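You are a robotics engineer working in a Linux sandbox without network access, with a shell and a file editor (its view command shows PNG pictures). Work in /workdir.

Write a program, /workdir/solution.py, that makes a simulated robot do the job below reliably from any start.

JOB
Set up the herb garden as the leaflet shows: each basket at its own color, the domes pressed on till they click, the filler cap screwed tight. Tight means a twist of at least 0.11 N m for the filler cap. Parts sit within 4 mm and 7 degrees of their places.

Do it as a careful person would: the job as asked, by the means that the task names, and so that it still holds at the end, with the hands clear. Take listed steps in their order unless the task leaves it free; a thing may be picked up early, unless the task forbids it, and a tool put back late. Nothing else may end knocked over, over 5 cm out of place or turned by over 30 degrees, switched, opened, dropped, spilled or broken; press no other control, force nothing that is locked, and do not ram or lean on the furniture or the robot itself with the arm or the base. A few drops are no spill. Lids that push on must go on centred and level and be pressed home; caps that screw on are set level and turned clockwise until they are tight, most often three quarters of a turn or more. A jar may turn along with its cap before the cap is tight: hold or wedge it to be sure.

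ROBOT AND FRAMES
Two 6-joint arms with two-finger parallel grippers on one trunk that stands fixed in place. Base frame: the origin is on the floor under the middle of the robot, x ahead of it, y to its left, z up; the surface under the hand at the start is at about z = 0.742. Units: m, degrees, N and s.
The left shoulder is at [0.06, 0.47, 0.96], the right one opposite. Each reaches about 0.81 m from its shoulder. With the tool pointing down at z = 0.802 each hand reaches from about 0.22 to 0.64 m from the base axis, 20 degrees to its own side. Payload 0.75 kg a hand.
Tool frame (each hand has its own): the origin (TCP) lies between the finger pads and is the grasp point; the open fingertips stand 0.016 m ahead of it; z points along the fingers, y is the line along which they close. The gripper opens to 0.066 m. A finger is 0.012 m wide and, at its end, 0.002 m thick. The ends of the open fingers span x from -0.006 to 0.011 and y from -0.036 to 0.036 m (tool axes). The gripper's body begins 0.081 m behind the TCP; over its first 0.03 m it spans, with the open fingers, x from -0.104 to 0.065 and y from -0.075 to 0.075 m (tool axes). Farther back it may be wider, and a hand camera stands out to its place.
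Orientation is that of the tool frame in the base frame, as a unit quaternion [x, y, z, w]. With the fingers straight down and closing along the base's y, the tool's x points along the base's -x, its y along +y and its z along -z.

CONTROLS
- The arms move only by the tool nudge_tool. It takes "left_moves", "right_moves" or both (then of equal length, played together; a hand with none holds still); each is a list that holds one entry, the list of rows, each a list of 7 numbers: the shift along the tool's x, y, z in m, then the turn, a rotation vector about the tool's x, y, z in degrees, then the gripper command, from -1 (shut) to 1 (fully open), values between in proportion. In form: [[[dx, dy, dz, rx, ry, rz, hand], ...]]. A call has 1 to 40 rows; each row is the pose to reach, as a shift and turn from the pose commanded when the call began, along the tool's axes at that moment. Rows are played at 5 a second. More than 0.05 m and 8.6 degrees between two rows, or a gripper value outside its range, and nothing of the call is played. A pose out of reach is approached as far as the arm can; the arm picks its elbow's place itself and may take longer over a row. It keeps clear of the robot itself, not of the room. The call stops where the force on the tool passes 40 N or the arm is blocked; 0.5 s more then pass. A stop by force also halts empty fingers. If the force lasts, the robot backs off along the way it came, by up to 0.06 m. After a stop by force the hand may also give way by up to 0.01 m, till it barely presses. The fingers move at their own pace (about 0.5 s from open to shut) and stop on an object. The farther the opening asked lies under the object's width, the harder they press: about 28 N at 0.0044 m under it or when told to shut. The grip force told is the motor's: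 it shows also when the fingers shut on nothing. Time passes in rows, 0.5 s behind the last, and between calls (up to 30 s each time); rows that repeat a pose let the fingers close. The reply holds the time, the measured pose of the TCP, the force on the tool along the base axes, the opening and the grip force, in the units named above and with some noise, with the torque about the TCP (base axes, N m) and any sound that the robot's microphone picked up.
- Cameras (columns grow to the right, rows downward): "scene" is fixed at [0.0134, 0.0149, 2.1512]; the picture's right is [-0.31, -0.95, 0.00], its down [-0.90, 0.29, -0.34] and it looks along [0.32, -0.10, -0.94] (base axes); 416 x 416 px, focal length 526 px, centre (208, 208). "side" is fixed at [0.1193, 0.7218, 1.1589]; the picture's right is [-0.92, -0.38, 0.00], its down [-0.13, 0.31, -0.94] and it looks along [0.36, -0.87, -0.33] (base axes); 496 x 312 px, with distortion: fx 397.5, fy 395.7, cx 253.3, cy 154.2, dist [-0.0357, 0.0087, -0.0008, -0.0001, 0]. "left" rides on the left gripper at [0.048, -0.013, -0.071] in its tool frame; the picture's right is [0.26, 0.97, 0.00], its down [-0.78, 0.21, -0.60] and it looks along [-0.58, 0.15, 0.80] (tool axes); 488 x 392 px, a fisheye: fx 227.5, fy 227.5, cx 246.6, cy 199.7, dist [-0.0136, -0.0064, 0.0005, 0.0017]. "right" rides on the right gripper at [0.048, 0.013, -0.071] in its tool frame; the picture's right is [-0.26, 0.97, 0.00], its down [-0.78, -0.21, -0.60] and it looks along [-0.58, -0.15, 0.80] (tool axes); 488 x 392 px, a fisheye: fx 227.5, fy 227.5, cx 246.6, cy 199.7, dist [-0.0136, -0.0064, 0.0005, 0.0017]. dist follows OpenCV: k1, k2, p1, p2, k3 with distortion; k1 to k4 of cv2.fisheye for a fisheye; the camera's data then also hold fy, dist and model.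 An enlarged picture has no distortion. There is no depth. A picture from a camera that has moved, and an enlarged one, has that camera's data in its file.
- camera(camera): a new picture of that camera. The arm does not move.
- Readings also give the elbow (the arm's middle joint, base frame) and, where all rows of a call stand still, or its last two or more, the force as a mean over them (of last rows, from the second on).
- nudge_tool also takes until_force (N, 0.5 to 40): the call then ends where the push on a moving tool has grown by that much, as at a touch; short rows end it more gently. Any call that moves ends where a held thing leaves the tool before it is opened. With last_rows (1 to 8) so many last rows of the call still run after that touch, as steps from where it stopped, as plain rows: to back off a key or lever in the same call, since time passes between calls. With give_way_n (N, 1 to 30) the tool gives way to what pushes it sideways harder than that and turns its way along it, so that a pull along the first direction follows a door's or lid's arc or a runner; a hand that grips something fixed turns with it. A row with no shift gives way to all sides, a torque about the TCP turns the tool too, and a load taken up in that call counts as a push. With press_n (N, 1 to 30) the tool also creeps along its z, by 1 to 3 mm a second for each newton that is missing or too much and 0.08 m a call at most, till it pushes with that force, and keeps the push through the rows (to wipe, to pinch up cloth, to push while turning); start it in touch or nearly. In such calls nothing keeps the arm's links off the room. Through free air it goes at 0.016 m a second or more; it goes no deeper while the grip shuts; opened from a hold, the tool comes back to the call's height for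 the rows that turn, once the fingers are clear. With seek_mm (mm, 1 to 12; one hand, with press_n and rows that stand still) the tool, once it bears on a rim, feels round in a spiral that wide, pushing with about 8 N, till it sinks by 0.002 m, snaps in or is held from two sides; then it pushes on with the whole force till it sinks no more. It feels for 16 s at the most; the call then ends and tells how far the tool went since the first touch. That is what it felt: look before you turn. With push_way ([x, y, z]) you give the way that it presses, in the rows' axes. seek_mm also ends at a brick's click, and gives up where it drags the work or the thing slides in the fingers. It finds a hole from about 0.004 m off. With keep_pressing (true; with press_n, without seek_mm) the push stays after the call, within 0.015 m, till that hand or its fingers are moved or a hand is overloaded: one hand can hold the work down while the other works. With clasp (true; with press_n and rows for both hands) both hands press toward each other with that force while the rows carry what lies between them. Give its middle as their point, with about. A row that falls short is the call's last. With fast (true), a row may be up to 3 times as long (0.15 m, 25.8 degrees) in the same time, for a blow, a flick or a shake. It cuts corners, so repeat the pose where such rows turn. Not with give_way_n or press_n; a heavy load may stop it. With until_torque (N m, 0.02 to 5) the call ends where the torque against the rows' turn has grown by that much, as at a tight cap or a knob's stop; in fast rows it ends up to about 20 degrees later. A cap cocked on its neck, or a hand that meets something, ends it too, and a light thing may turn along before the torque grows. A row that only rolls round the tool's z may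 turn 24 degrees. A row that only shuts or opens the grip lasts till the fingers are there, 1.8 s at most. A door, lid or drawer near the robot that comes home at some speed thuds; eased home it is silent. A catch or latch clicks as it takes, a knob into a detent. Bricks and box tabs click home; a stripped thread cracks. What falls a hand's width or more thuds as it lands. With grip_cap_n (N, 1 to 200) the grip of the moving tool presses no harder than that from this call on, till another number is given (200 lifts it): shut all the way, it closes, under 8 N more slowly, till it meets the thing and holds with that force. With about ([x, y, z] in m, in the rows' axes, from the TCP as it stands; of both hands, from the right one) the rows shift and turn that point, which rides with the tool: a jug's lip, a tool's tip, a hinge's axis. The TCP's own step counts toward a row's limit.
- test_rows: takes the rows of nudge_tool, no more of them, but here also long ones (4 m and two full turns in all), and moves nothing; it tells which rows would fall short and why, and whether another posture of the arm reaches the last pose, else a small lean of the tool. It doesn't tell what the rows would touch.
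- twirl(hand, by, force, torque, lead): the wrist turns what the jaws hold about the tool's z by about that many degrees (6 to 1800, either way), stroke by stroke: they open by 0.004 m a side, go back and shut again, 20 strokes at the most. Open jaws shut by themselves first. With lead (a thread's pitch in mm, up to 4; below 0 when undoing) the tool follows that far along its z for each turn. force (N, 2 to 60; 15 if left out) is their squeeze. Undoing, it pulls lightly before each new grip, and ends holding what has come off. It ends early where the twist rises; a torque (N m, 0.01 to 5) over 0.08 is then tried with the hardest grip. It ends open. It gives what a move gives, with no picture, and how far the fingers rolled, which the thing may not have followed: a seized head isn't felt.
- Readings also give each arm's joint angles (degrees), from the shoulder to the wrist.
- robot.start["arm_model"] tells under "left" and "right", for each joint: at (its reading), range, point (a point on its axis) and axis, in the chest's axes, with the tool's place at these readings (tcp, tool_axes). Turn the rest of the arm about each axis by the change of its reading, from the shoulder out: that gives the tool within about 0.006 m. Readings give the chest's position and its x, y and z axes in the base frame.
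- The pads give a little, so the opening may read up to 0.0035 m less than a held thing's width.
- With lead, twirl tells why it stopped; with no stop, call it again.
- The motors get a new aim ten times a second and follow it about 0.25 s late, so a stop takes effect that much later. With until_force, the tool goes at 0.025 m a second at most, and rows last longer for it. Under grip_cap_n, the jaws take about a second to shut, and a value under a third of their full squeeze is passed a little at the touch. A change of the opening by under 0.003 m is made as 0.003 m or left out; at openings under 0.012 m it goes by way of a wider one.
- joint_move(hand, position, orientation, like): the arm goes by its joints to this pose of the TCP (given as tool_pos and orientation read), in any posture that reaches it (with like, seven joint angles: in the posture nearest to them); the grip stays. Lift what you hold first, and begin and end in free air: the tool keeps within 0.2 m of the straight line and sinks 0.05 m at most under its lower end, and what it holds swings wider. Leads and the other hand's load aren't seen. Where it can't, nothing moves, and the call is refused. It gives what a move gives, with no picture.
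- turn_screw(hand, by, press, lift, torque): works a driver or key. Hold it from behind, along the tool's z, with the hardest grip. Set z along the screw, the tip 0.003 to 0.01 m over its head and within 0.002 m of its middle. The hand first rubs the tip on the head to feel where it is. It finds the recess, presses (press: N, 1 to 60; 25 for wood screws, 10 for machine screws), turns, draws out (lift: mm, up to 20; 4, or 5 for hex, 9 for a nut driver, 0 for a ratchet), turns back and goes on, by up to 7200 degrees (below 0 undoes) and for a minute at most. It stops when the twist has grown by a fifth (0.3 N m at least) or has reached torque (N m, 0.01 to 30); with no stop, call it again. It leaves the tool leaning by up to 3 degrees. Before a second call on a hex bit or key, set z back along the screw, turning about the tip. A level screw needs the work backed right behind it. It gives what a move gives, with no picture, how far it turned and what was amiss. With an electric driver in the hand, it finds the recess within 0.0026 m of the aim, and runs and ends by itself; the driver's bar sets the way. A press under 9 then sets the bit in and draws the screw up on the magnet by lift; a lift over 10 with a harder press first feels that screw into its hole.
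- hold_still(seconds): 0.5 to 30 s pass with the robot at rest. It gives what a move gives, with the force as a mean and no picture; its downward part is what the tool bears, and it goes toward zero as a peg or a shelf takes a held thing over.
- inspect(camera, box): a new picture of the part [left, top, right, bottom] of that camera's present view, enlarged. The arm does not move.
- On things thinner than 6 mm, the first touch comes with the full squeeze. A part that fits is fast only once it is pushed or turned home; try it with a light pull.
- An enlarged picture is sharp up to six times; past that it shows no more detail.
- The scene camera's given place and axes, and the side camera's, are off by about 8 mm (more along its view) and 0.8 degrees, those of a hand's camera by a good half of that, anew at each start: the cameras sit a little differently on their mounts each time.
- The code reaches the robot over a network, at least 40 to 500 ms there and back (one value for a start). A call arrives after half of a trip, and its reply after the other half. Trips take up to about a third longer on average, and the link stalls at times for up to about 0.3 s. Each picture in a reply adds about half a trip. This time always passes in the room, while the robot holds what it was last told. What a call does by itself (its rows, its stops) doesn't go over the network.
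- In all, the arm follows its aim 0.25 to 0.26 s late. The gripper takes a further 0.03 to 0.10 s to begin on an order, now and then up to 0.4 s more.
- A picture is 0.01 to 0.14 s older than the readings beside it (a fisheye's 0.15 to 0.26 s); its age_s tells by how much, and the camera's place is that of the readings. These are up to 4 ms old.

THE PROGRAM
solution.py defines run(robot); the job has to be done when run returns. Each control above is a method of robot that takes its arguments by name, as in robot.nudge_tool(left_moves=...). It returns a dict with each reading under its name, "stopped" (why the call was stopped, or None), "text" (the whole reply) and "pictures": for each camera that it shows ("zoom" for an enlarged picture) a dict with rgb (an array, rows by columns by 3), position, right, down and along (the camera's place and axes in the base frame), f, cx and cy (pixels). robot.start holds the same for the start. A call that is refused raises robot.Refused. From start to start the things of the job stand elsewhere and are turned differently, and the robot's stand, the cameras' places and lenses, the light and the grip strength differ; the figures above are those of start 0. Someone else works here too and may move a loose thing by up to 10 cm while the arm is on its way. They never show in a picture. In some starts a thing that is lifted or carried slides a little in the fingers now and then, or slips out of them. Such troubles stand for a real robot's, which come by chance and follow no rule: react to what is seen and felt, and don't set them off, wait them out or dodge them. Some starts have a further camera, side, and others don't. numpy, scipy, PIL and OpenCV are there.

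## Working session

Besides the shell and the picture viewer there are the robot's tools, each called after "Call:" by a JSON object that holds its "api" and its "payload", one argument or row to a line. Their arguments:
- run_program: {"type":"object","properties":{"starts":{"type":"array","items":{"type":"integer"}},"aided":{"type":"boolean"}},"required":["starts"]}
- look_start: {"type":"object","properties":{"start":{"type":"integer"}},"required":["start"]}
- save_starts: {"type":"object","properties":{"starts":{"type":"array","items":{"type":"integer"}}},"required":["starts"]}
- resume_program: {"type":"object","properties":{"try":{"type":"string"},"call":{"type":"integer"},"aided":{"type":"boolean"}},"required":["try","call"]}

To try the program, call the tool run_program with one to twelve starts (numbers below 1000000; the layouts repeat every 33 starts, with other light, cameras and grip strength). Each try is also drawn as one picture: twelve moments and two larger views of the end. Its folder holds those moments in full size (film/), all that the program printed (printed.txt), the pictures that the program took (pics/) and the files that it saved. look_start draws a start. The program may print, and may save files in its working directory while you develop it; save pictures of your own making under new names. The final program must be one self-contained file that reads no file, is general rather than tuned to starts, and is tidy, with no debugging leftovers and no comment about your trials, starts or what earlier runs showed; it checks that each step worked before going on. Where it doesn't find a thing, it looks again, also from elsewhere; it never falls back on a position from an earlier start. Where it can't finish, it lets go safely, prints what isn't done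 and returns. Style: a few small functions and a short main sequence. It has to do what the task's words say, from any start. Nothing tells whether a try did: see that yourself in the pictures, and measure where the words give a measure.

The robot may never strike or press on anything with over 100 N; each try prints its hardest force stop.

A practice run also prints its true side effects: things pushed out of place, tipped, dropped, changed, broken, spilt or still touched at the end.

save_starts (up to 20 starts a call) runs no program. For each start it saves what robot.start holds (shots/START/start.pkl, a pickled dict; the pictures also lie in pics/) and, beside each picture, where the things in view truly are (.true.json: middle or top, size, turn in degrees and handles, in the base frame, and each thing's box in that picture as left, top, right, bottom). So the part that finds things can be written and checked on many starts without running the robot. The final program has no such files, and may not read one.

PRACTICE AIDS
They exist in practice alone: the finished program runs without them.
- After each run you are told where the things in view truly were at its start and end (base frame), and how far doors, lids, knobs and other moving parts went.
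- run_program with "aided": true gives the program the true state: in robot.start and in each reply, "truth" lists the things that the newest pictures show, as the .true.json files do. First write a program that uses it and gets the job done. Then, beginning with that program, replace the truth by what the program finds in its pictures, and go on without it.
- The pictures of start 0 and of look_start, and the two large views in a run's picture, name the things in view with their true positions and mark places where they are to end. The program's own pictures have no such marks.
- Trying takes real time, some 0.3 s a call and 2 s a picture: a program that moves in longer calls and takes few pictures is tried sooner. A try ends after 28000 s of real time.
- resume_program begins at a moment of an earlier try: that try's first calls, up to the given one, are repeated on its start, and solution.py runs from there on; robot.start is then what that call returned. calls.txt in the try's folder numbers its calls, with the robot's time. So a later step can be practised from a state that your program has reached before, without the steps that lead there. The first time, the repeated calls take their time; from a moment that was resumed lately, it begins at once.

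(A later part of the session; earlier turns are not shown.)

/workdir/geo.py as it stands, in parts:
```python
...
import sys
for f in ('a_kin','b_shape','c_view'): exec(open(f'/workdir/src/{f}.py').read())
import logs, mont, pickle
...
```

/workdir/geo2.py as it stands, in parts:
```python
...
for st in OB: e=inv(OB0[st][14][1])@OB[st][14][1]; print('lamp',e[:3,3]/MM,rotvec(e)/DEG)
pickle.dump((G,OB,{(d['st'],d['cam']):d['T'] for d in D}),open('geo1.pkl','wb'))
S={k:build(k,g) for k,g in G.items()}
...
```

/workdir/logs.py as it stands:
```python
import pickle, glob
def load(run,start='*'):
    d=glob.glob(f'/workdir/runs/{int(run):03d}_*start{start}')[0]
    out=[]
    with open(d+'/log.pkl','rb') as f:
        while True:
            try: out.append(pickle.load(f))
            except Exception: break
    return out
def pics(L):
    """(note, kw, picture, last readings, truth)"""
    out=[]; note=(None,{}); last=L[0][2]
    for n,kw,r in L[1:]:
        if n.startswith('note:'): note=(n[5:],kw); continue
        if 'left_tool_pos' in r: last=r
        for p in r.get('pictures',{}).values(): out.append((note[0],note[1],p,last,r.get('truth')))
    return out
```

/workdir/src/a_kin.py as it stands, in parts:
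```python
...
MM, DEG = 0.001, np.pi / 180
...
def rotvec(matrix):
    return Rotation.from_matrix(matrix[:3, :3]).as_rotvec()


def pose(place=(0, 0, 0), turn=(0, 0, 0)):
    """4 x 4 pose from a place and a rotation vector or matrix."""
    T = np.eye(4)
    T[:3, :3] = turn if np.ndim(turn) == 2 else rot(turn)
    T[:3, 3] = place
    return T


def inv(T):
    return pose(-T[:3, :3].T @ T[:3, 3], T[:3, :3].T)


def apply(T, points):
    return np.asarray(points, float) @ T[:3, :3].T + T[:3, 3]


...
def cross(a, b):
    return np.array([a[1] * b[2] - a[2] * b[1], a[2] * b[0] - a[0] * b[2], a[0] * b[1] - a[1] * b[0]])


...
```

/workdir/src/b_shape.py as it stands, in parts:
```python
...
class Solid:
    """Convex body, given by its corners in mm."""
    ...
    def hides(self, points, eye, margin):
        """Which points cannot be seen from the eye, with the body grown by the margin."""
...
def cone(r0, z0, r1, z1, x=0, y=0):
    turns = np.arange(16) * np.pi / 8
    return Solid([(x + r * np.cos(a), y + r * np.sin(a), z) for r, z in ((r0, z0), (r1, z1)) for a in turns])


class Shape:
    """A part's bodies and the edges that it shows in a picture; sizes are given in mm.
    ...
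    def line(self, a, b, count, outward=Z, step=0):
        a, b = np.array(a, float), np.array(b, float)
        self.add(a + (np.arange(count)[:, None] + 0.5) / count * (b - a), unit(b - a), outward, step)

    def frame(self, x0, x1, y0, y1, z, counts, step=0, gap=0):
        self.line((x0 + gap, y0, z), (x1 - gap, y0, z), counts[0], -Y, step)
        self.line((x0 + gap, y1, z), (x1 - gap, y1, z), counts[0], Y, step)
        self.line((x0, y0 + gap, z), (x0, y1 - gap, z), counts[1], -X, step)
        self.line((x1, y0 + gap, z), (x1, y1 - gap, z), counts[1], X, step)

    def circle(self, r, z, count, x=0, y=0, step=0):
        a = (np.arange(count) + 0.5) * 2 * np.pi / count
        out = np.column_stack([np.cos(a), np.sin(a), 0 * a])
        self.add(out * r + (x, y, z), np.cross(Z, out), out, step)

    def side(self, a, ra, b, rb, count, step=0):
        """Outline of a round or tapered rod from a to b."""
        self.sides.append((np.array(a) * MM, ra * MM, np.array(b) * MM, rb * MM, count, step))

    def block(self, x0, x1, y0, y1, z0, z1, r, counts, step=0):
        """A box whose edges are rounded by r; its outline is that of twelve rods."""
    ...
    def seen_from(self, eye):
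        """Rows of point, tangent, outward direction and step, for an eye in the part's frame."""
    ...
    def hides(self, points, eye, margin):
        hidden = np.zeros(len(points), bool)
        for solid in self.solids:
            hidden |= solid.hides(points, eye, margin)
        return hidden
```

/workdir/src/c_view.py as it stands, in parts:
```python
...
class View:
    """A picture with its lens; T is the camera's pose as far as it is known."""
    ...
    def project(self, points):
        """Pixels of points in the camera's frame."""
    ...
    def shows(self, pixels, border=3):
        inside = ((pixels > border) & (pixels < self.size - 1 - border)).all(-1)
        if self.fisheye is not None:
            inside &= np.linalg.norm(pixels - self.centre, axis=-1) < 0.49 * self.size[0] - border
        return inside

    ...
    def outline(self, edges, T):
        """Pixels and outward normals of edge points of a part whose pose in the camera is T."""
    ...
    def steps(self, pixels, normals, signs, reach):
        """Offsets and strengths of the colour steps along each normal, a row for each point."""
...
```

View /workdir/v/a.png

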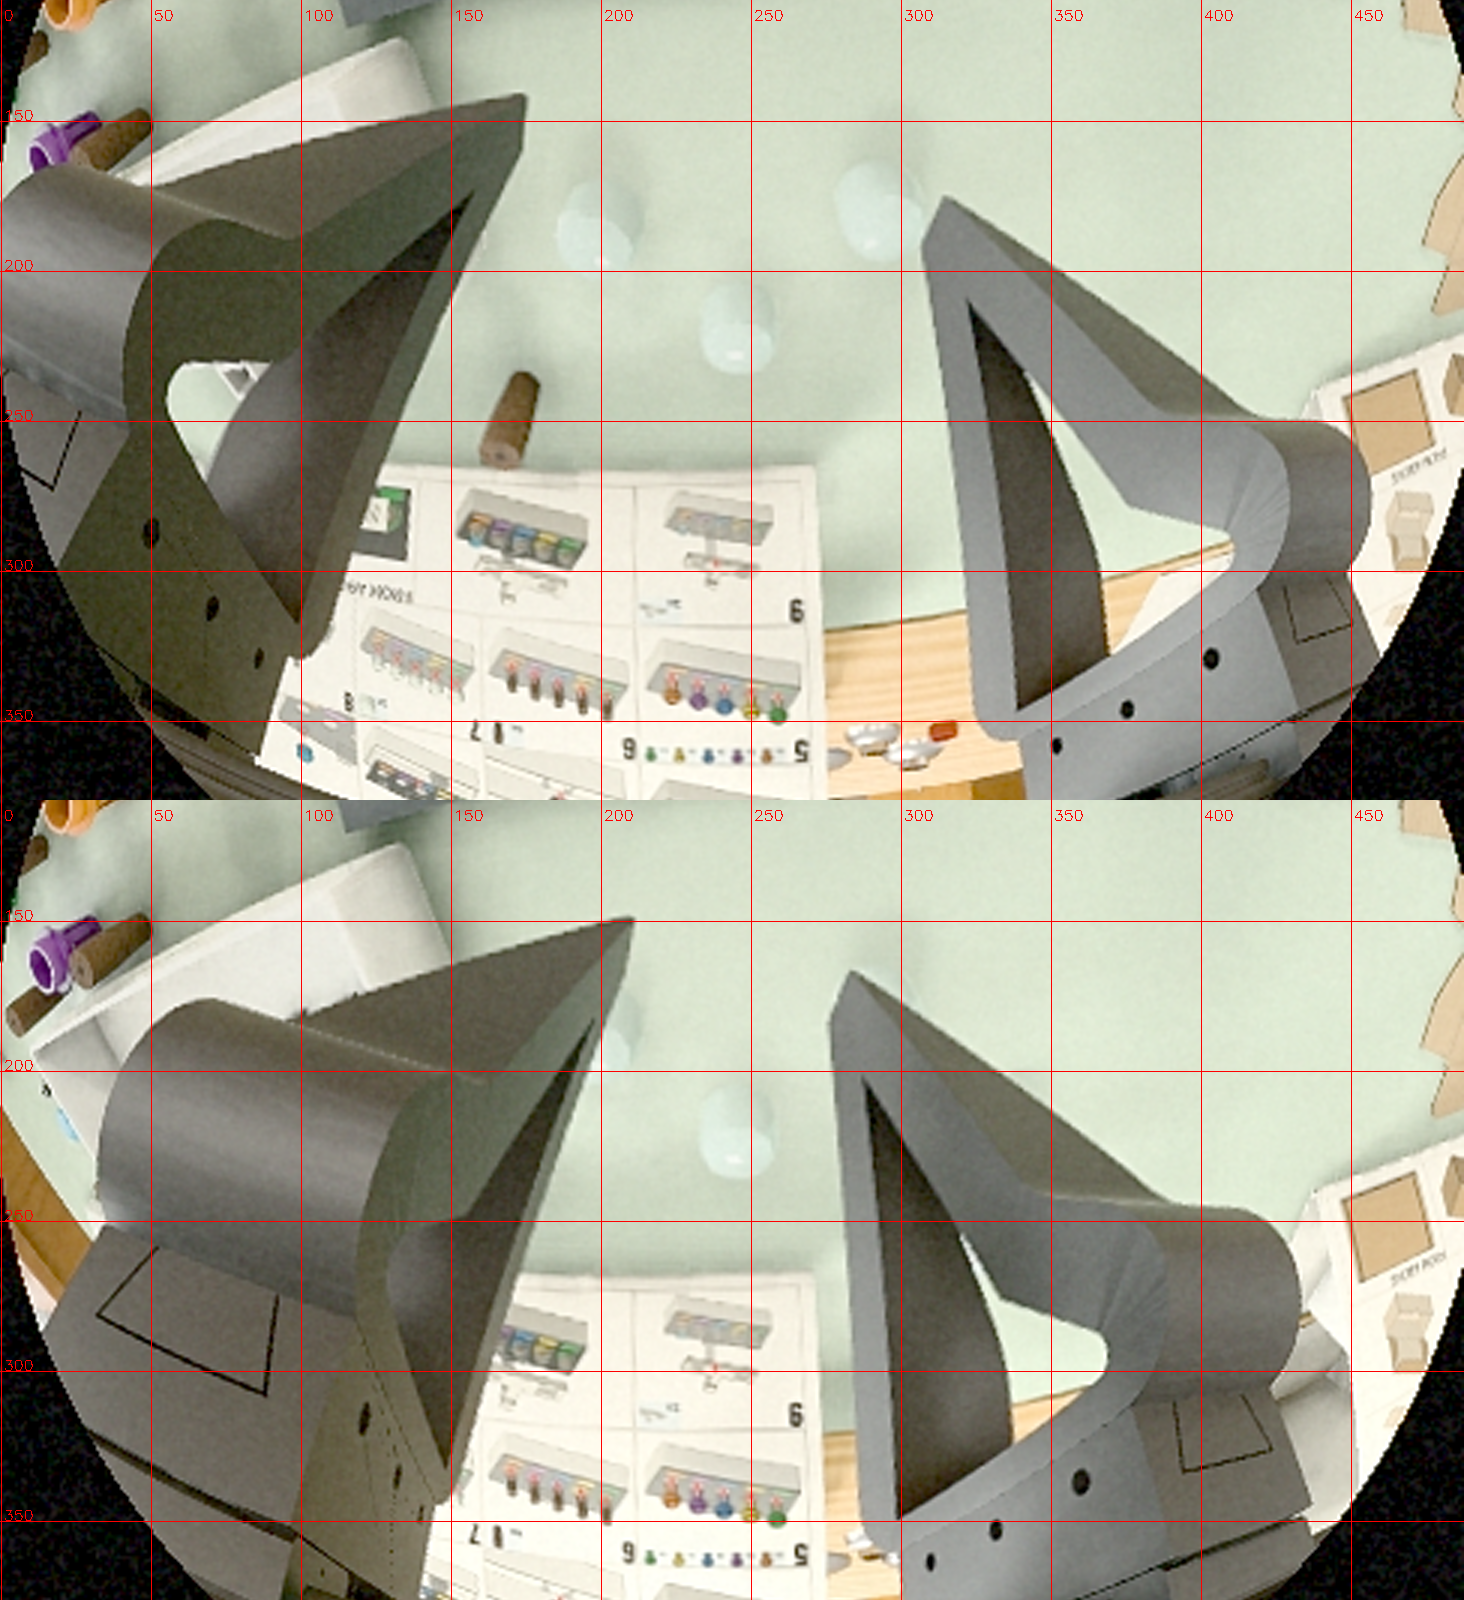

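```bash
cd /workdir && cat > fing.py <<'E'
from geo import *
def toolpose(r,a): return pose(r[a+'_tool_pos'],Rotation.from_quat(r[a+'_orientation']).as_matrix())
if __name__=='__main__':
  P=[(p,r) for n,kw,p,r,t in logs.pics(logs.load(6,5)) if n=='finger']
  v=View(P[0][0]); M0=inv(toolpose(P[0][1],'left'))@v.T
  obs=dict(A=[(527,97),(943,197),(635,918),(851,970)],B=[(523,148),(921,243),(625,970),(828,1020)],C=[None,(1245,416),None,(1172,1205)],D=[(295,240),(1155,410),(490,1083),(1035,1192)],
  E=[(328,630),(974,715),(447,1490),(862,1515)],F=[(473,192),(968,298),(597,1017),(862,1073)],G=[(298,622),(1018,711),(445,1470),(897,1520)],H=[(130,425),(1255,590),(358,1320),(1133,1402)],
  I=[None,(1347,572),(103,1225),(1268,1388)],J=[(135,290),(1285,470),(385,1120),(1160,1255)],K=[None,(1365,465),(130,1050),(1292,1255)],L=[(151,533),(1211,659),(364,1420),(1081,1482)],M=[(259,658),(1057,745),None,(931,1561)])
  def res(x):
    M=M0@pose(x[:3],x[3:6]); out=[x[:3]/0.003,x[3:6]/0.005]
    for i,o in enumerate(obs.values()):
        p=x[6+3*i:9+3*i]
        for j,uv in enumerate(o):
            if uv:
                w=(0.0659,0.033)[j//2]; s=(-1,1)[j%2]
                out.append(v.project(apply(inv(M),[p[0],s*(p[1]+w/2),p[2]]))-[(uv[0]-1)/3,(uv[1]%800+329)/3])
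    return np.concatenate(out)
  r=least_squares(res,np.r_[np.zeros(6),np.tile([0,0,-0.02],len(obs))],loss='soft_l1')
  print(r.x[:3]/MM,r.x[3:6]/DEG,np.median(abs(r.fun)))
  for k,p in zip(obs,r.x[6:].reshape(-1,3)): print(k,p/MM)
  for i in range(0,33,3):
    s=pickle.load(open(f'shots/{i}/start.pkl','rb'))
    print(i,[(inv(toolpose(s,a))@View(s['pictures'][a]).T)[:3,3]/MM for a in ('left','right')],s['pictures']['left']['f'])
E
python3 fing.py
```

```text
[0.52 0.11 0.08] [ 0.03 -0.12 -0.06] 0.3055962234469476
A [ 6.11  0.06 20.45]
B [-3.01 -0.15 20.58]
C [  9.68  36.03 -24.6 ]
D [ 16.55   5.72 -33.58]
E [-31.38   8.57 -47.27]
F [0.41 1.45 1.85]
G [-19.39   7.09 -50.8 ]
H [ 16.98   7.55 -54.42]
I [ 16.35  26.87 -54.47]
J [ 24.37   7.61 -47.35]
K [ 23.92  27.15 -46.34]
L [  9.58   7.75 -57.42]
M [-13.97   7.5  -57.31]
0 [array([ 49.25, -13.06, -70.73]), array([ 47.44,  10.82, -71.92])] 227.5
3 [array([ 49.06, -13.2 , -70.5 ]), array([ 47.62,  10.62, -71.97])] 227.5
6 [array([ 49.37, -12.97, -70.62]), array([ 47.3 ,  10.67, -71.74])] 227.5
9 [array([ 49.27, -13.06, -70.53]), array([ 49.23,  11.27, -70.88])] 227.5
12 [array([ 48.89, -12.8 , -70.59]), array([ 47.84,  11.02, -71.82])] 227.5
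15 [array([ 49.1 , -12.87, -70.  ]), array([ 47.43,  10.91, -71.76])] 227.5
18 [array([ 49.34, -13.29, -70.35]), array([ 47.67,  10.91, -72.13])] 227.5
21 [array([ 49.21, -13.19, -70.84]), array([ 47.57,  11.08, -71.79])] 227.5
24 [array([ 48.4 , -12.69, -68.63]), array([ 47.35,  10.62, -71.76])] 227.5
27 [array([ 49.11, -13.15, -70.57]), array([ 47.47,  11.08, -71.69])] 227.5
30 [array([ 49.12, -13.11, -70.3 ]), array([ 47.52,  10.77, -71.85])] 227.5
```

```bash
cd /workdir && cat > src/d_fit.py <<'E'


# ---------------------------------------------------------------- fitting outlines

def twist(T):
    return np.r_[T[:3, 3], rotvec(T)]


def moved(T, step):
    """The pose T after a small shift and turn along its own axes."""
    return T @ pose(step[:3], step[3:])


def carry(T):
    """Takes a small shift and turn in T's axes into those of the frame that T is given in."""
    A = np.zeros((6, 6))
    A[:3, :3] = A[3:, 3:] = T[:3, :3]
    A[:3, 3:] = np.cross(T[:3, 3], T[:3, :3].T).T
    return A


def spread(mm, degrees):
    """Covariance of a pose from its standard deviations."""
    return np.diag(np.r_[np.broadcast_to(mm, 3) * MM, np.broadcast_to(degrees, 3) * DEG] ** 2)


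def slopes(view, points, normals, T):
    """How far each edge point moves along its normal, in pixels, for each small change of T."""
    local = apply(T, points)
    shifts = view.project(local[:, None] + 1e-5 * T[:3, :3].T) - view.project(local)[:, None]
    linear = (shifts * normals[:, None]).sum(2) / 1e-5
    return np.hstack([linear, np.cross(points, linear)])


def search(view, edges, T, cov):
    """The pose within the spread cov around T at which most edge points lie on a colour step."""
    edges = edges[::len(edges) // 150 + 1]
    pixels, normals = view.outline(edges, T)
    root = np.linalg.cholesky(cov + 1e-14 * np.eye(6))
    J = slopes(view, edges[:, :3], normals, T) @ root
    reach = int(np.clip(3.5 * np.linalg.norm(J, axis=1).max() + 3, 4, 70))
    offsets, strengths = view.steps(pixels, normals, edges[:, 9], reach)
    marks = np.sqrt(np.clip((strengths - 0.008) / 0.06, 0, 1)).astype(np.float32)
    _, sizes, axes = np.linalg.svd(J / np.sqrt(len(J)), full_matrices=False)
    rows, rng = np.arange(len(edges)), np.random.default_rng(0)
    best, width, count = np.zeros((1, 6)), np.inf, 3000
    for blur in np.maximum(sizes[0] / np.array([5, 8, 14, 25, 50]), 0.7):
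        soft = np.minimum(cv2.GaussianBlur(marks, (0, 1), 2 * blur) * 5 * blur, 1)
        soft = soft - 0.5 * np.minimum(cv2.GaussianBlur(marks, (0, 1), 8 * blur) * 5 * blur, 1)
        noise = rng.standard_normal((count, len(sizes))) * np.minimum(width / (sizes + 1e-9), 1.2 if count > 1500 else 0.4)
        tries = np.vstack([best, best[rng.integers(len(best), size=count)] + noise @ axes])
        columns = np.clip((2 * tries @ J.T + marks.shape[1] / 2).astype(int), 0, marks.shape[1] - 1)
        scores = soft[rows, columns].mean(1) - 0.004 * (tries ** 2).sum(1)
        best, width, count = tries[np.argsort(-scores)[:30]], blur, 1000
    return moved(T, root @ best[0])


class Fit:
    """Pose T of a part in a camera, found from a guess with the spread cov.

    share is the part of its outline that was found, info the inverse covariance that the
    picture alone gives and pull the step from T toward the picture's own best pose, times info.
    """

    def __init__(self, view, edges_at, guess, cov):
        self.T, self.share, self.count = guess, 0.0, 0
        edges = edges_at(guess)
        if len(edges) < 8:
            return
        T, prior = search(view, edges, guess, cov), np.linalg.inv(cov + 1e-14 * np.eye(6))
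        for reach in (3, 2, 1.2):
            edges = edges_at(T)
            if len(edges) < 8:
                return
            pixels, normals = view.outline(edges, T)
            J = slopes(view, edges[:, :3], normals, T)
            grain = np.hypot(0.45, 0.2 * MM * np.linalg.norm(J[:, :3], axis=1))
            offsets, strengths = view.steps(pixels, normals, edges[:, 9], 3 * reach * grain.max())
            rows, step = np.arange(len(edges)), np.zeros(6)
            for _ in range(3):
                gaps = (offsets - (J @ step)[:, None]) / grain[:, None]
                pick = (np.minimum(strengths, 0.1) * np.exp(-0.25 * (gaps / reach) ** 2)).argmax(1)
                gap, clear = gaps[rows, pick], np.clip(strengths[rows, pick] / 0.015 - 0.5, 0, 1)
                weights = clear / (1 + (gap / reach) ** 2) ** 2 / grain ** 2 * min(0.5, 40 / len(edges))
                info, pull = J.T @ (J * weights[:, None]), J.T @ (weights * offsets[rows, pick])
                step = np.linalg.solve(info + prior, pull + prior @ twist(inv(T) @ guess))
            T = moved(T, step)
        self.T, self.info, self.pull, self.count = T, info, pull - info @ step, len(edges)
        self.found = clear * (np.abs(gap) < 2)
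        self.share, self.pixels = self.found.mean(), pixels
        off = twist(inv(guess) @ T)
        self.surprise = np.sqrt(off @ prior @ off)
E
sed -i "s/('a_kin','b_shape','c_view')/('a_kin','b_shape','c_view','d_fit')/" geo.py
cat > fing2.py <<'E'
from fing import *
F=dict(ax=6.1+2.6,ay=0,az=16.5,bx=-3+2.6,by=0,bz=16.5,ex=-29,ey=8,ez=-51,ox=8.7,oy=1.5,cx=19,cy=25,cz=-37.6,dy=5.7,rx=20,rz=-51,rr=7,ry=27,fx=3,fy=1.5,fz=-2,gx=-16.8,gy=7.1)
def fshape(g,w):
    g=type('o',(),g); s=Shape()
    for e in (-1,1):
        p=lambda x,y,z:np.array((x,e*(y+w/2),z))
        A,B,E_=p(g.ax,g.ay,g.az),p(g.bx,g.by,g.bz),p(g.ex,g.ey,g.ez)
        s.line(A*.9+B*.1,B*.9+A*.1,8,Z,1); s.line(B,E_,24,-X,1); O=p(g.ax,g.oy,g.az); C=p(g.cx,g.cy,g.cz); s.line(O,O*.25+C*.75,20,e*Y,1)
        s.line(A*.8+.2*p(g.cx,g.dy,g.cz),p(g.cx,g.dy,g.cz),8,X,0); s.line(p(g.fx,g.fy,g.fz),p(g.gx,g.gy,-55),10,X,0)
        for a in np.radians(np.linspace(-25,55,8)):
            o=np.array([np.cos(a),0,np.sin(a)]); s.add((p(g.rx,g.ry,g.rz)+g.rr*o)[None],np.cross(Y,o),e*Y,1)
    return s
D=[]
for i in range(33):
    s=pickle.load(open(f'shots/{i}/start.pkl','rb'))
    for a in ('left','right'):
        v=View(s['pictures'][a]); M=inv(toolpose(s,a))@v.T; V=[(v,65.9)]
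        if i in (0,5,8,2): V+=[(View(p),r[a+'_grip_width']/MM) for n,kw,p,r,t in logs.pics(logs.load(6,i)) if n=='finger' and kw['arm']==a and r[a+'_grip_width']>0.03]
        D.append(dict(i=i,a=a,V=V,M0=M,T=inv(M)))
for d in D:
    E=fshape(F,65.9).edges; f=Fit(d['V'][0][0],lambda T:E,d['T'],carry(d['M0'])@spread(3,0.4)@carry(d['M0']).T); d['T']=f.T; d['sh']=f.share
print(np.round([d['sh'] for d in D],2))
K=list(F); n=len(K)+6*len(D)
for reach in (4,3,3,2,2,1.5,1,1,1):
    H=np.zeros((n,n)); b=np.zeros(n); cache={}; RS=[]
    for di,d in enumerate(D):
        idx=list(range(len(K)))+list(range(len(K)+6*di,len(K)+6*di+6))
        for v,w in d['V']:
            if w not in cache: cache[w]=[fshape(F,w).edges]+[fshape({**F,k:F[k]+.01},w).edges for k in K]
            E=cache[w][0]; px,nr=v.outline(E,d['T']); off,st=v.steps(px,nr,E[:,9],2*reach); j=(np.minimum(st,.1)*np.exp(-.5*(off/reach)**2)).argmax(1); ar=np.arange(len(j)); r=off[ar,j]
            wt=(st[ar,j]>.015)/(1+(2*r/reach)**2)**2*v.shows(px); RS.append(np.where(st[ar,j]>.015,r,np.nan))
            J=np.column_stack([((v.project(apply(d['T'],e[:,:3]))-px)*nr).sum(1)/.01 for e in cache[w][1:]]+[slopes(v,E[:,:3],nr,d['T'])])
            H[np.ix_(idx,idx)]+=J.T@(J*wt[:,None]); b[idx]+=J.T@(wt*r)
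        s=idx[-6:]; Pm=np.linalg.inv(carry(d['M0'])@spread(3,0.4)@carry(d['M0']).T); H[np.ix_(s,s)]+=Pm; b[s]+=Pm@twist(inv(d['T'])@inv(d['M0']))
    H[range(len(K)),range(len(K))]+=[1e5 if k in('ez','cz','fz') else .3 for k in K]
    x=np.linalg.solve(H,b)
    for k,e in zip(K,x): F[k]+=e
    for di,d in enumerate(D): d['T']=moved(d['T'],x[len(K)+6*di:][:6])
print({k:round(float(v),2) for k,v in F.items()})
print(np.nanmedian(RS,0)[:78].round(1)); print(np.nanmedian(abs(np.array(RS)),0)[:78].round(1))
for a in ('left','right'):
    e=np.array([twist(inv(d['M0'])@inv(d['T']))/([MM]*3+[DEG]*3) for d in D if d['a']==a]); print(a,e.mean(0),e.std(0),abs(e).max(0)); print(np.linalg.norm(e[:,:3],axis=1).round(1))
pickle.dump((F,{(d['i'],d['a']):inv(d['T']) for d in D}),open('fing.pkl','wb'))
E
time python3 fing2.py
```

```text
[0.91 0.87 0.65 0.9  0.61 0.89 0.61 0.93 0.9  0.92 0.92 0.89 0.9  0.89 0.91 0.91 0.89 0.87 0.95 0.72 0.88 0.86 0.86 0.91 0.88 0.92 0.87 0.91 0.69 0.89 0.7  0.75 0.89 0.9  0.89 0.87 0.86 0.92 0.94
 0.85 0.91 0.91 0.88 0.87 0.88 0.88 0.9  0.83 0.73 0.92 0.9  0.92 0.89 0.88 0.52 0.93 0.89 0.85 0.84 0.94 0.87 0.88 0.92 0.87 0.92 0.87]
{'ax': 8.91, 'ay': -0.01, 'az': 16.54, 'bx': -0.61, 'by': -0.21, 'bz': 16.04, 'ex': -25.08, 'ey': 6.6, 'ez': -51.0, 'ox': 8.7, 'oy': 1.66, 'cx': 19.26, 'cy': 26.74, 'cz': -37.6, 'dy': 5.91, 'rx': 24.9, 'rz': -49.31, 'rr': 3.05, 'ry': 25.91, 'fx': 2.3, 'fy': 1.88, 'fz': -2.0, 'gx': -16.84, 'gy': 7.14}
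[ 0.   0.   0.   0.   0.  -0.  -0.   0.  -0.  -0.   0.   0.  -0.  -0.  -0.  -0.  -0.  -0.1 -0.1 -0.  -0.  -0.1 -0.1 -0.  -0.  -0.  -0.  -0.  -0.  -0.  -0.  -0.1 -0.1 -0.1 -0.  -0.   0.   0.   0.
  0.   0.   0.  -0.   0.   0.   0.1  0.   0.1  0.1  0.1  0.1  0.1 -0.  -0.1 -0.  -0.1 -0.1 -0.2 -0.1 -0.2 -0.1 -0.  -0.1  0.  -0.1 -0.1 -0.1 -0.  -0.  -0.   0.1 -0.3 -0.4 -0.2  0.1  1.1  2.1  1.1]
[0.1 0.1 0.1 0.1 0.1 0.1 0.1 0.1 0.1 0.1 0.1 0.1 0.1 0.1 0.1 0.1 0.1 0.1 0.1 0.1 0.1 0.1 0.1 0.1 0.1 0.1 0.1 0.2 0.2 0.1 0.1 0.1 0.2 0.1 0.1 0.1 0.1 0.1 0.1 0.1 0.1 0.1 0.1 0.1 0.1 0.1 0.1 0.1 0.2
 0.2 0.2 0.2 0.2 0.2 0.2 0.2 0.2 0.3 0.3 0.3 0.1 0.1 0.2 0.1 0.2 0.2 0.1 0.2 0.1 0.2 0.3 0.4 0.5 0.4 0.3 1.2 2.2 1.7]
left [ 0.07  1.17 -0.82 -0.07 -0.03  0.18] [2.12 3.2  4.74 0.17 0.16 0.26] [ 5.28  7.34 10.12  0.48  0.38  0.89]
[ 6.2  7.6  3.4  6.7  4.3  4.9  9.2  2.9  4.4  5.5  7.4  3.1  7.4  9.1  6.5  4.6  3.8 10.2  6.9  6.8  7.8  2.2  4.   5.8  6.4  6.  10.5  8.9  3.1  3.6  1.8  8.3  1.5]
right [ 1.39 -1.44  0.61  0.06  0.1  -0.04] [2.24 2.79 4.49 0.21 0.19 0.23] [5.14 7.96 8.04 0.6  0.47 0.64]
[4.2 8.8 3.8 6.4 7.9 5.8 7.1 5.9 7.8 8.4 1.8 8.2 7.2 5.8 4.9 6.8 6.1 6.8 3.6 7.  4.1 5.5 4.5 6.4 4.8 6.7 6.5 4.1 2.9 7.  8.  5.9 3.1]
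real	0m4.552s
user	0m5.520s
sys	0m0.344s
```

```bash
cd /workdir && cat > src/e_parts.py <<'E'


# ---------------------------------------------------------------- the kit (mm; z up from each part's foot)

RIM, FLOOR, CRADLE, SOCKET, SOCKET_FLOOR = 66, 4, (-70, 24), (0, 67.5), 26
LIP, DECK_TOP, NECK, NECK_TOP = 6.5, 10.7, (100, 33), 19.7
HOLES = [(57 * k, -12) for k in range(-2, 3)]
FLANGE, LAMP_SOCKET = 36, (0, 46)


def tank_shape():
    s = Shape(box(-150, 150, -55, -51, 0, 65.4), box(-150, 150, 51, 55, 0, 65.4), box(-150, -146, -55, 55, 0, 65.4),
              box(146, 150, -55, 55, 0, 65.4), box(-150, 150, -55, 55, 0, FLOOR), box(-15.5, 15.5, 55, 80, 0, 65.7))
    s.frame(-150, 150, -55, 55, 65.4, (30, 14), gap=6)
    s.frame(-146.2, 146.2, -51.2, 51.2, 65.4, (10, 4), 1, gap=6)
    s.frame(-150, 150, -55, 55, 0.2, (20, 8), gap=6)
    s.frame(-11.4, 11.4, 59.2, 75.9, 65.7, (7, 6), 1, gap=1)
    s.line((-15, 80, 65.7), (15, 80, 65.7), 6, Y)
    x, y = CRADLE
    for e in (-1, 1):
        s.line((e * 15.5, 57, 65.7), (e * 15.5, 80, 65.7), 5, e * X)
        s.line((e * 15.5, 80, 5), (e * 15.5, 80, 65), 5, e * X)
        s.line((x + e * 24, y - 17, 13.8), (x + e * 24, y + 17, 13.8), 4, e * X)
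        for f in (-1, 1):
            s.line((x + e * 14, y + f * 19, 13.8), (x + e * 22, y + f * 19, 13.8), 2, f * Y)
    return s


def deck_shape():
    s = Shape(box(-150, 150, -55, 55, LIP, DECK_TOP), cone(12, DECK_TOP, 12, NECK_TOP, *NECK))
    s.frame(-150, 150, -55, 55, DECK_TOP, (30, 12), 1, gap=2)
    s.frame(-150, 150, -55, 55, LIP, (30, 12), 1, gap=2)
    for x, y in HOLES:
        s.circle(15.5, DECK_TOP, 16, x, y)
        s.frame(x - 22.1, x + 22.1, -52, -36.7, DECK_TOP + 0.2, (6, 3), -1, gap=1)
    s.circle(12, NECK_TOP, 12, *NECK)
    s.circle(9, NECK_TOP, 12, *NECK, step=1)
    s.block(-29.8, 29.8, 22, 34, 7, 30.8, 2.5, (4, 1, 1))
    return s


def basket_shape():
    s = Shape(cone(12.4, 0, 14.7, FLANGE), cone(21, FLANGE, 21, 39), cone(15.5, 39, 15.5, 50))
    for r, z, count in ((15.5, 50, 24), (13.4, 50, 24), (21, FLANGE, 32), (21, 39, 32), (12.4, 0.2, 24)):
        s.circle(r, z, count)
    s.side((0, 0, 0), 12.4, (0, 0, FLANGE), 14.7, 8)
    s.side((0, 0, 39), 15.5, (0, 0, 50), 15.5, 3)
    return s


def sponge_shape():
    s = Shape(cone(9.1, 0, 11.9, 34), cone(11.9, 34, 11.8, 56))
    s.circle(11.8, 56, 24)
    s.circle(9.1, 0.1, 24)
    s.circle(3, 56.1, 6, step=1)
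    s.side((0, 0, 0), 9.1, (0, 0, 34), 11.9, 10)
    s.side((0, 0, 34), 11.9, (0, 0, 56), 11.8, 7)
    return s


def dome_shape():
    s = Shape(cone(19.1, 0, 18.5, 23), cone(18.5, 23, 16, 28.8), cone(16, 28.8, 9, 32))
    s.circle(19.1, 0.1, 40)
    s.side((0, 0, 0), 19.1, (0, 0, 23), 18.5, 8)
    s.side((0, 0, 23), 18.5, (0, 0, 28.8), 16, 2)
    s.circle(18.5, 23, 32)
    s.circle(16, 28.8, 32)
    return s


def pump_shape():
    s = Shape(cone(5, 34, 5, 46))
    s.block(-19.9, 19.9, -14.9, 14.9, 0, 33.8, 2.5, (10, 8, 8), 1)
    s.circle(5, 46, 8)
    s.circle(3, 46, 6, step=1)
    return s


def cap_shape():
    s = Shape(cone(16.5, 0, 16.2, 15.3), cone(16.2, 15.3, 4, 17))
    s.circle(16.5, 0.2, 40)
    s.circle(16.2, 15.3, 32)
    s.side((0, 0, 0), 16.5, (0, 0, 14), 16.5, 5)
    return s


def post_shape():
    s = Shape()
    s.block(-10.9, 10.9, -7.9, 7.9, -79.9, 79.9, 0.5, (8, 6, 24))
    return s


def lamp_shape():
    s = Shape()
    s.block(-109.8, 109.8, -58.4, -12.6, 0.5, 18, 3, (30, 10, 2))
    s.block(-15, 15, -16, 37, 0.5, 18, 2, (0, 10, 0))
    s.block(-15.4, 15.4, 33.6, 58.4, 0, 31.2, 0.7, (8, 6, 6))
    for x in np.linspace(50, 90, 7):
        for e in (-1, 1):
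            s.frame(e * x - 0.9, e * x + 0.9, -49, -22, 18.1, (1, 2), 1)
    return s


def finger_shape(width):
    """Both fingers in the tool's frame, at an opening in mm."""
    s = Shape()
    for e in (-1, 1):
        def at(x, y, z):
            return np.array([x, e * (y + width / 2), z])
        tip = [at(x, y, 16.3) for x in (-0.6, 8.9) for y in (0, 1.7)]
        root = [at(x, y, z) for x, z in ((19.3, -38), (-26, -53), (19, -53)) for y in (6.3, 26.7)]
        bulge = [at(x, y, z) for x, z in ((19, -38), (27.5, -48), (27, -55), (-26, -53), (20, -82), (-20, -82))
                 for y in (7, 27)]
        s.solids += [Solid(tip + root), Solid(bulge)]
        s.line(at(8, 0, 16.5), at(0.3, -0.2, 16.1), 8, Z, 1)
        s.line(at(-0.6, -0.2, 16), at(-25.1, 6.6, -51), 24, -X, 1)
        s.line(at(8.7, 1.66, 16.54), at(16.6, 20.5, -24.1), 20, e * Y, 1)
        s.line(at(11, 1.17, 5.7), at(19.3, 5.9, -37.6), 6, X)
        s.line(at(2.3, 1.9, -2), at(-16.8, 7.1, -55), 8, X)
    return s
E
cat > lib.py <<'E'
import glob as _g, sys, pickle, logs, mont
for _f in sorted(_g.glob('/workdir/src/[a-y]_*.py')): exec(compile(open(_f).read(),_f,'exec'))
np.set_printoptions(precision=2,suppress=True,linewidth=220)
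def toolpose(r,a): return pose(r[a+'_tool_pos'],Rotation.from_quat(r[a+'_orientation']).as_matrix())
def draw(v,items,scale=2):
    im=cv2.resize(v.rgb[:,:,::-1].astype(np.uint8),None,fx=scale,fy=scale,interpolation=cv2.INTER_CUBIC)
    for px,col in items:
        for p in px: cv2.circle(im,tuple(int(a) for a in ((p+0.5)*scale-0.5)*16),14,col,-1,cv2.LINE_AA,4)
    return im
U6=np.array([MM]*3+[DEG]*3)
E
cat > armfit.py <<'E'
from lib import *
import time
S={k:globals()[k+'_shape']() for k in 'tank deck basket sponge dome pump cap post lamp'.split()}
G,OB,_=pickle.load(open('geo1.pkl','rb')); F,MT=pickle.load(open('fing.pkl','rb'))
out=[]; bad=[]
for st in (0,5,8,2):
    objs=[(k,T@pose((0,0,0.008),X*np.pi/2) if k=='post' else T) for k,T in OB[st] if k!='dome' and not(st==5 and k=='tank')]
    for n,kw,p,r,t in logs.pics(logs.load(6,st)):
        if n!='view': continue
        a=kw['arm']; v=View(p); M=MT[st,a]; Tt=toolpose(r,a); fs=finger_shape(65.9)
        def edges_at(A):
            out=[]; eye=inv(A)[:3,3]
            for k,T in objs:
                e=apply(inv(T),eye); E=S[k].seen_from(e); E=E[~S[k].hides(E[:,:3],e,-0.15*MM)]
                E[:,:3]=apply(T,E[:,:3]); E[:,3:6]=E[:,3:6]@T[:3,:3].T; E[:,6:9]=E[:,6:9]@T[:3,:3].T; out.append(E)
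            E=np.vstack(out); E=E[v.shows(v.project(apply(A,E[:,:3])))&(np.linalg.norm(E[:,:3]-eye,axis=1)<0.45)]
            return E[~fs.hides(apply(M@A,E[:,:3]),M[:3,3],1*MM)]
        A=inv(Tt@M); C=carry(Tt)@spread(6,2.5)@carry(Tt).T; t0=time.time()
        f=Fit(v,edges_at,A,C); f=Fit(v,edges_at,f.T,C*0.2)
        e=twist(inv(Tt)@inv(f.T)@inv(M))/U6
        if st==0: print(st,a,'%.2f'%f.share,f.count,e,'%.2f'%(time.time()-t0))
        out.append(dict(st=st,a=a,r=r,cam=inv(f.T),M=M,share=f.share,C=kw['C'],info=f.info,given=v.given))
pickle.dump(out,open('armfit.pkl','wb')); print(np.sort([o['share'] for o in out]))
E
python3 armfit.py
```

```text
0 left 0.94 319 [-6.09 -6.58  0.22 -3.59 -3.88 -0.06] 0.10
0 left 0.91 437 [ -5.35 -10.02  -1.21  -2.07  -4.58   0.13] 0.11
0 left 0.61 292 [10.04  9.85 -4.23 -2.11 -3.19  0.14] 0.09
0 left 0.61 293 [-3.8   1.45 -5.01  2.93  0.28 -0.61] 0.10
0 left 0.93 277 [-5.28 -7.53  0.5  -3.08 -4.37 -0.21] 0.10
0 left 0.87 371 [ -6.03 -14.55  -1.64  -1.23  -4.59   0.87] 0.11
0 left 0.87 424 [-8.29 -8.93  0.91 -3.64 -3.55  0.24] 0.11
0 left 0.43 729 [ 5.5  -1.44 -7.5   1.34  1.12 -0.81] 0.12
0 left 0.45 763 [ 1.29  0.12  0.66 -1.52 -0.11 -2.48] 0.11
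0 left 0.54 576 [ 3.9  -1.6  -2.67 -1.98  0.33 -0.73] 0.12
0 left 0.49 679 [ 1.28  1.75 -1.16  1.25 -2.13 -0.79] 0.18
0 left 0.45 712 [ 0.79  5.65  2.77 -1.62 -1.42 -1.05] 0.11
0 left 0.46 486 [-6.81 -1.15  5.08  2.17  3.82 -1.97] 0.10
0 left 0.49 799 [ 0.03  8.73  3.65  1.38  2.03 -3.09] 0.11
0 left 0.51 382 [ 11.06  -3.59 -10.76   2.92  -2.77  -0.68] 0.10
0 left 0.50 744 [ 2.21 -1.85 -3.5   0.99 -2.23 -1.54] 0.17
0 left 0.84 762 [ -6.32 -13.2    1.35  -3.14  -3.1    0.31] 0.11
0 left 0.53 457 [11.28  0.08 -0.57  0.61 -4.36  1.05] 0.11
0 left 0.46 490 [-0.65  1.96 -1.77  0.59 -0.44 -1.15] 0.10
0 left 0.90 681 [-11.63 -12.52   0.84  -3.42  -3.7   -0.78] 0.11
0 left 0.88 596 [ -9.59 -11.02   1.66  -3.94  -2.12   0.34] 0.11
0 left 0.55 485 [-1.19 -7.17 -5.08 -0.18 -0.21 -1.55] 0.10
0 right 0.87 602 [-0.28  1.09 -0.59  0.5  -0.47 -3.86] 0.10
0 right 0.85 251 [-0.7   1.63 -0.39  0.36  0.02 -3.84] 0.09
0 right 0.81 487 [ 0.37  2.38  0.65  0.1   0.53 -3.92] 0.10
0 right 0.89 708 [ 0.3   0.33  0.47 -0.44 -0.76 -3.47] 0.11
0 right 0.89 698 [-0.24  1.24 -0.29  0.7  -0.51 -3.51] 0.11
0 right 0.91 416 [-0.42  0.66 -0.31  0.8   0.23 -3.59] 0.10
0 right 0.89 784 [-0.43  0.81 -0.07  0.59  0.63 -3.44] 0.11
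0 right 0.92 654 [ 0.49  0.91 -0.31  0.3  -0.73 -3.48] 0.10
0 right 0.85 271 [-0.49  1.29 -0.14  0.41  0.29 -3.66] 0.09
0 right 0.92 765 [-0.65  1.81 -1.28  0.17 -0.5  -3.73] 0.11
0 right 0.90 258 [-0.4   1.36 -0.12  0.82  0.32 -3.7 ] 0.09
0 right 0.88 893 [-0.5   0.87 -0.53  0.8  -0.34 -3.55] 0.11
0 right 0.92 219 [-0.36  0.92 -0.06  0.8   0.16 -3.76] 0.09
0 right 0.89 663 [-0.42  1.28 -0.07  0.52 -0.55 -3.53] 0.10
0 right 0.84 455 [-0.08  0.98 -0.53  0.73 -0.38 -3.52] 0.10
0 right 0.86 838 [-0.68  0.26 -0.16 -0.42  0.82 -3.31] 0.11
0 right 0.89 612 [-0.81  1.11 -0.13  0.79  0.44 -3.63] 0.10
0 right 0.85 646 [ 0.41  1.9  -0.87  0.12 -0.61 -3.78] 0.10
0 right 0.91 865 [ 0.01  1.28 -0.49  0.24 -0.69 -3.37] 0.11
0 right 0.89 642 [-0.55  0.65 -0.02  0.83  0.37 -3.51] 0.10
0 right 0.91 545 [ 0.32  1.23 -1.09  0.12 -0.68 -3.56] 0.10
0 right 0.87 504 [ 0.45  0.96 -0.49  0.8  -0.46 -3.63] 0.10
[0.36 0.37 0.39 0.4  0.43 0.45 0.45 0.46 0.46 0.48 0.49 0.49 0.5  0.51 0.53 0.54 0.54 0.55 0.55 0.57 0.61 0.61 0.66 0.69 0.71 0.71 0.74 0.75 0.76 0.76 0.78 0.78 0.79 0.79 0.8  0.8  0.8  0.8  0.8  0.81 0.81 0.81 0.81
 0.81 0.81 0.81 0.81 0.82 0.82 0.82 0.82 0.82 0.82 0.82 0.83 0.83 0.83 0.83 0.83 0.83 0.84 0.84 0.84 0.84 0.84 0.84 0.84 0.84 0.84 0.85 0.85 0.85 0.85 0.85 0.85 0.85 0.85 0.85 0.85 0.85 0.85 0.85 0.85 0.86 0.86 0.86
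 0.86 0.86 0.86 0.86 0.86 0.86 0.86 0.86 0.86 0.86 0.86 0.86 0.87 0.87 0.87 0.87 0.87 0.87 0.87 0.87 0.87 0.87 0.87 0.87 0.87 0.87 0.87 0.87 0.87 0.88 0.88 0.88 0.88 0.88 0.88 0.88 0.88 0.88 0.88 0.88 0.88 0.88 0.88
 0.89 0.89 0.89 0.89 0.89 0.89 0.89 0.89 0.89 0.89 0.89 0.89 0.89 0.89 0.89 0.9  0.9  0.9  0.9  0.9  0.9  0.9  0.9  0.9  0.9  0.9  0.91 0.91 0.91 0.91 0.91 0.91 0.91 0.91 0.91 0.91 0.91 0.92 0.92 0.92 0.93 0.93 0.93
 0.93 0.94 0.94 0.95]
```

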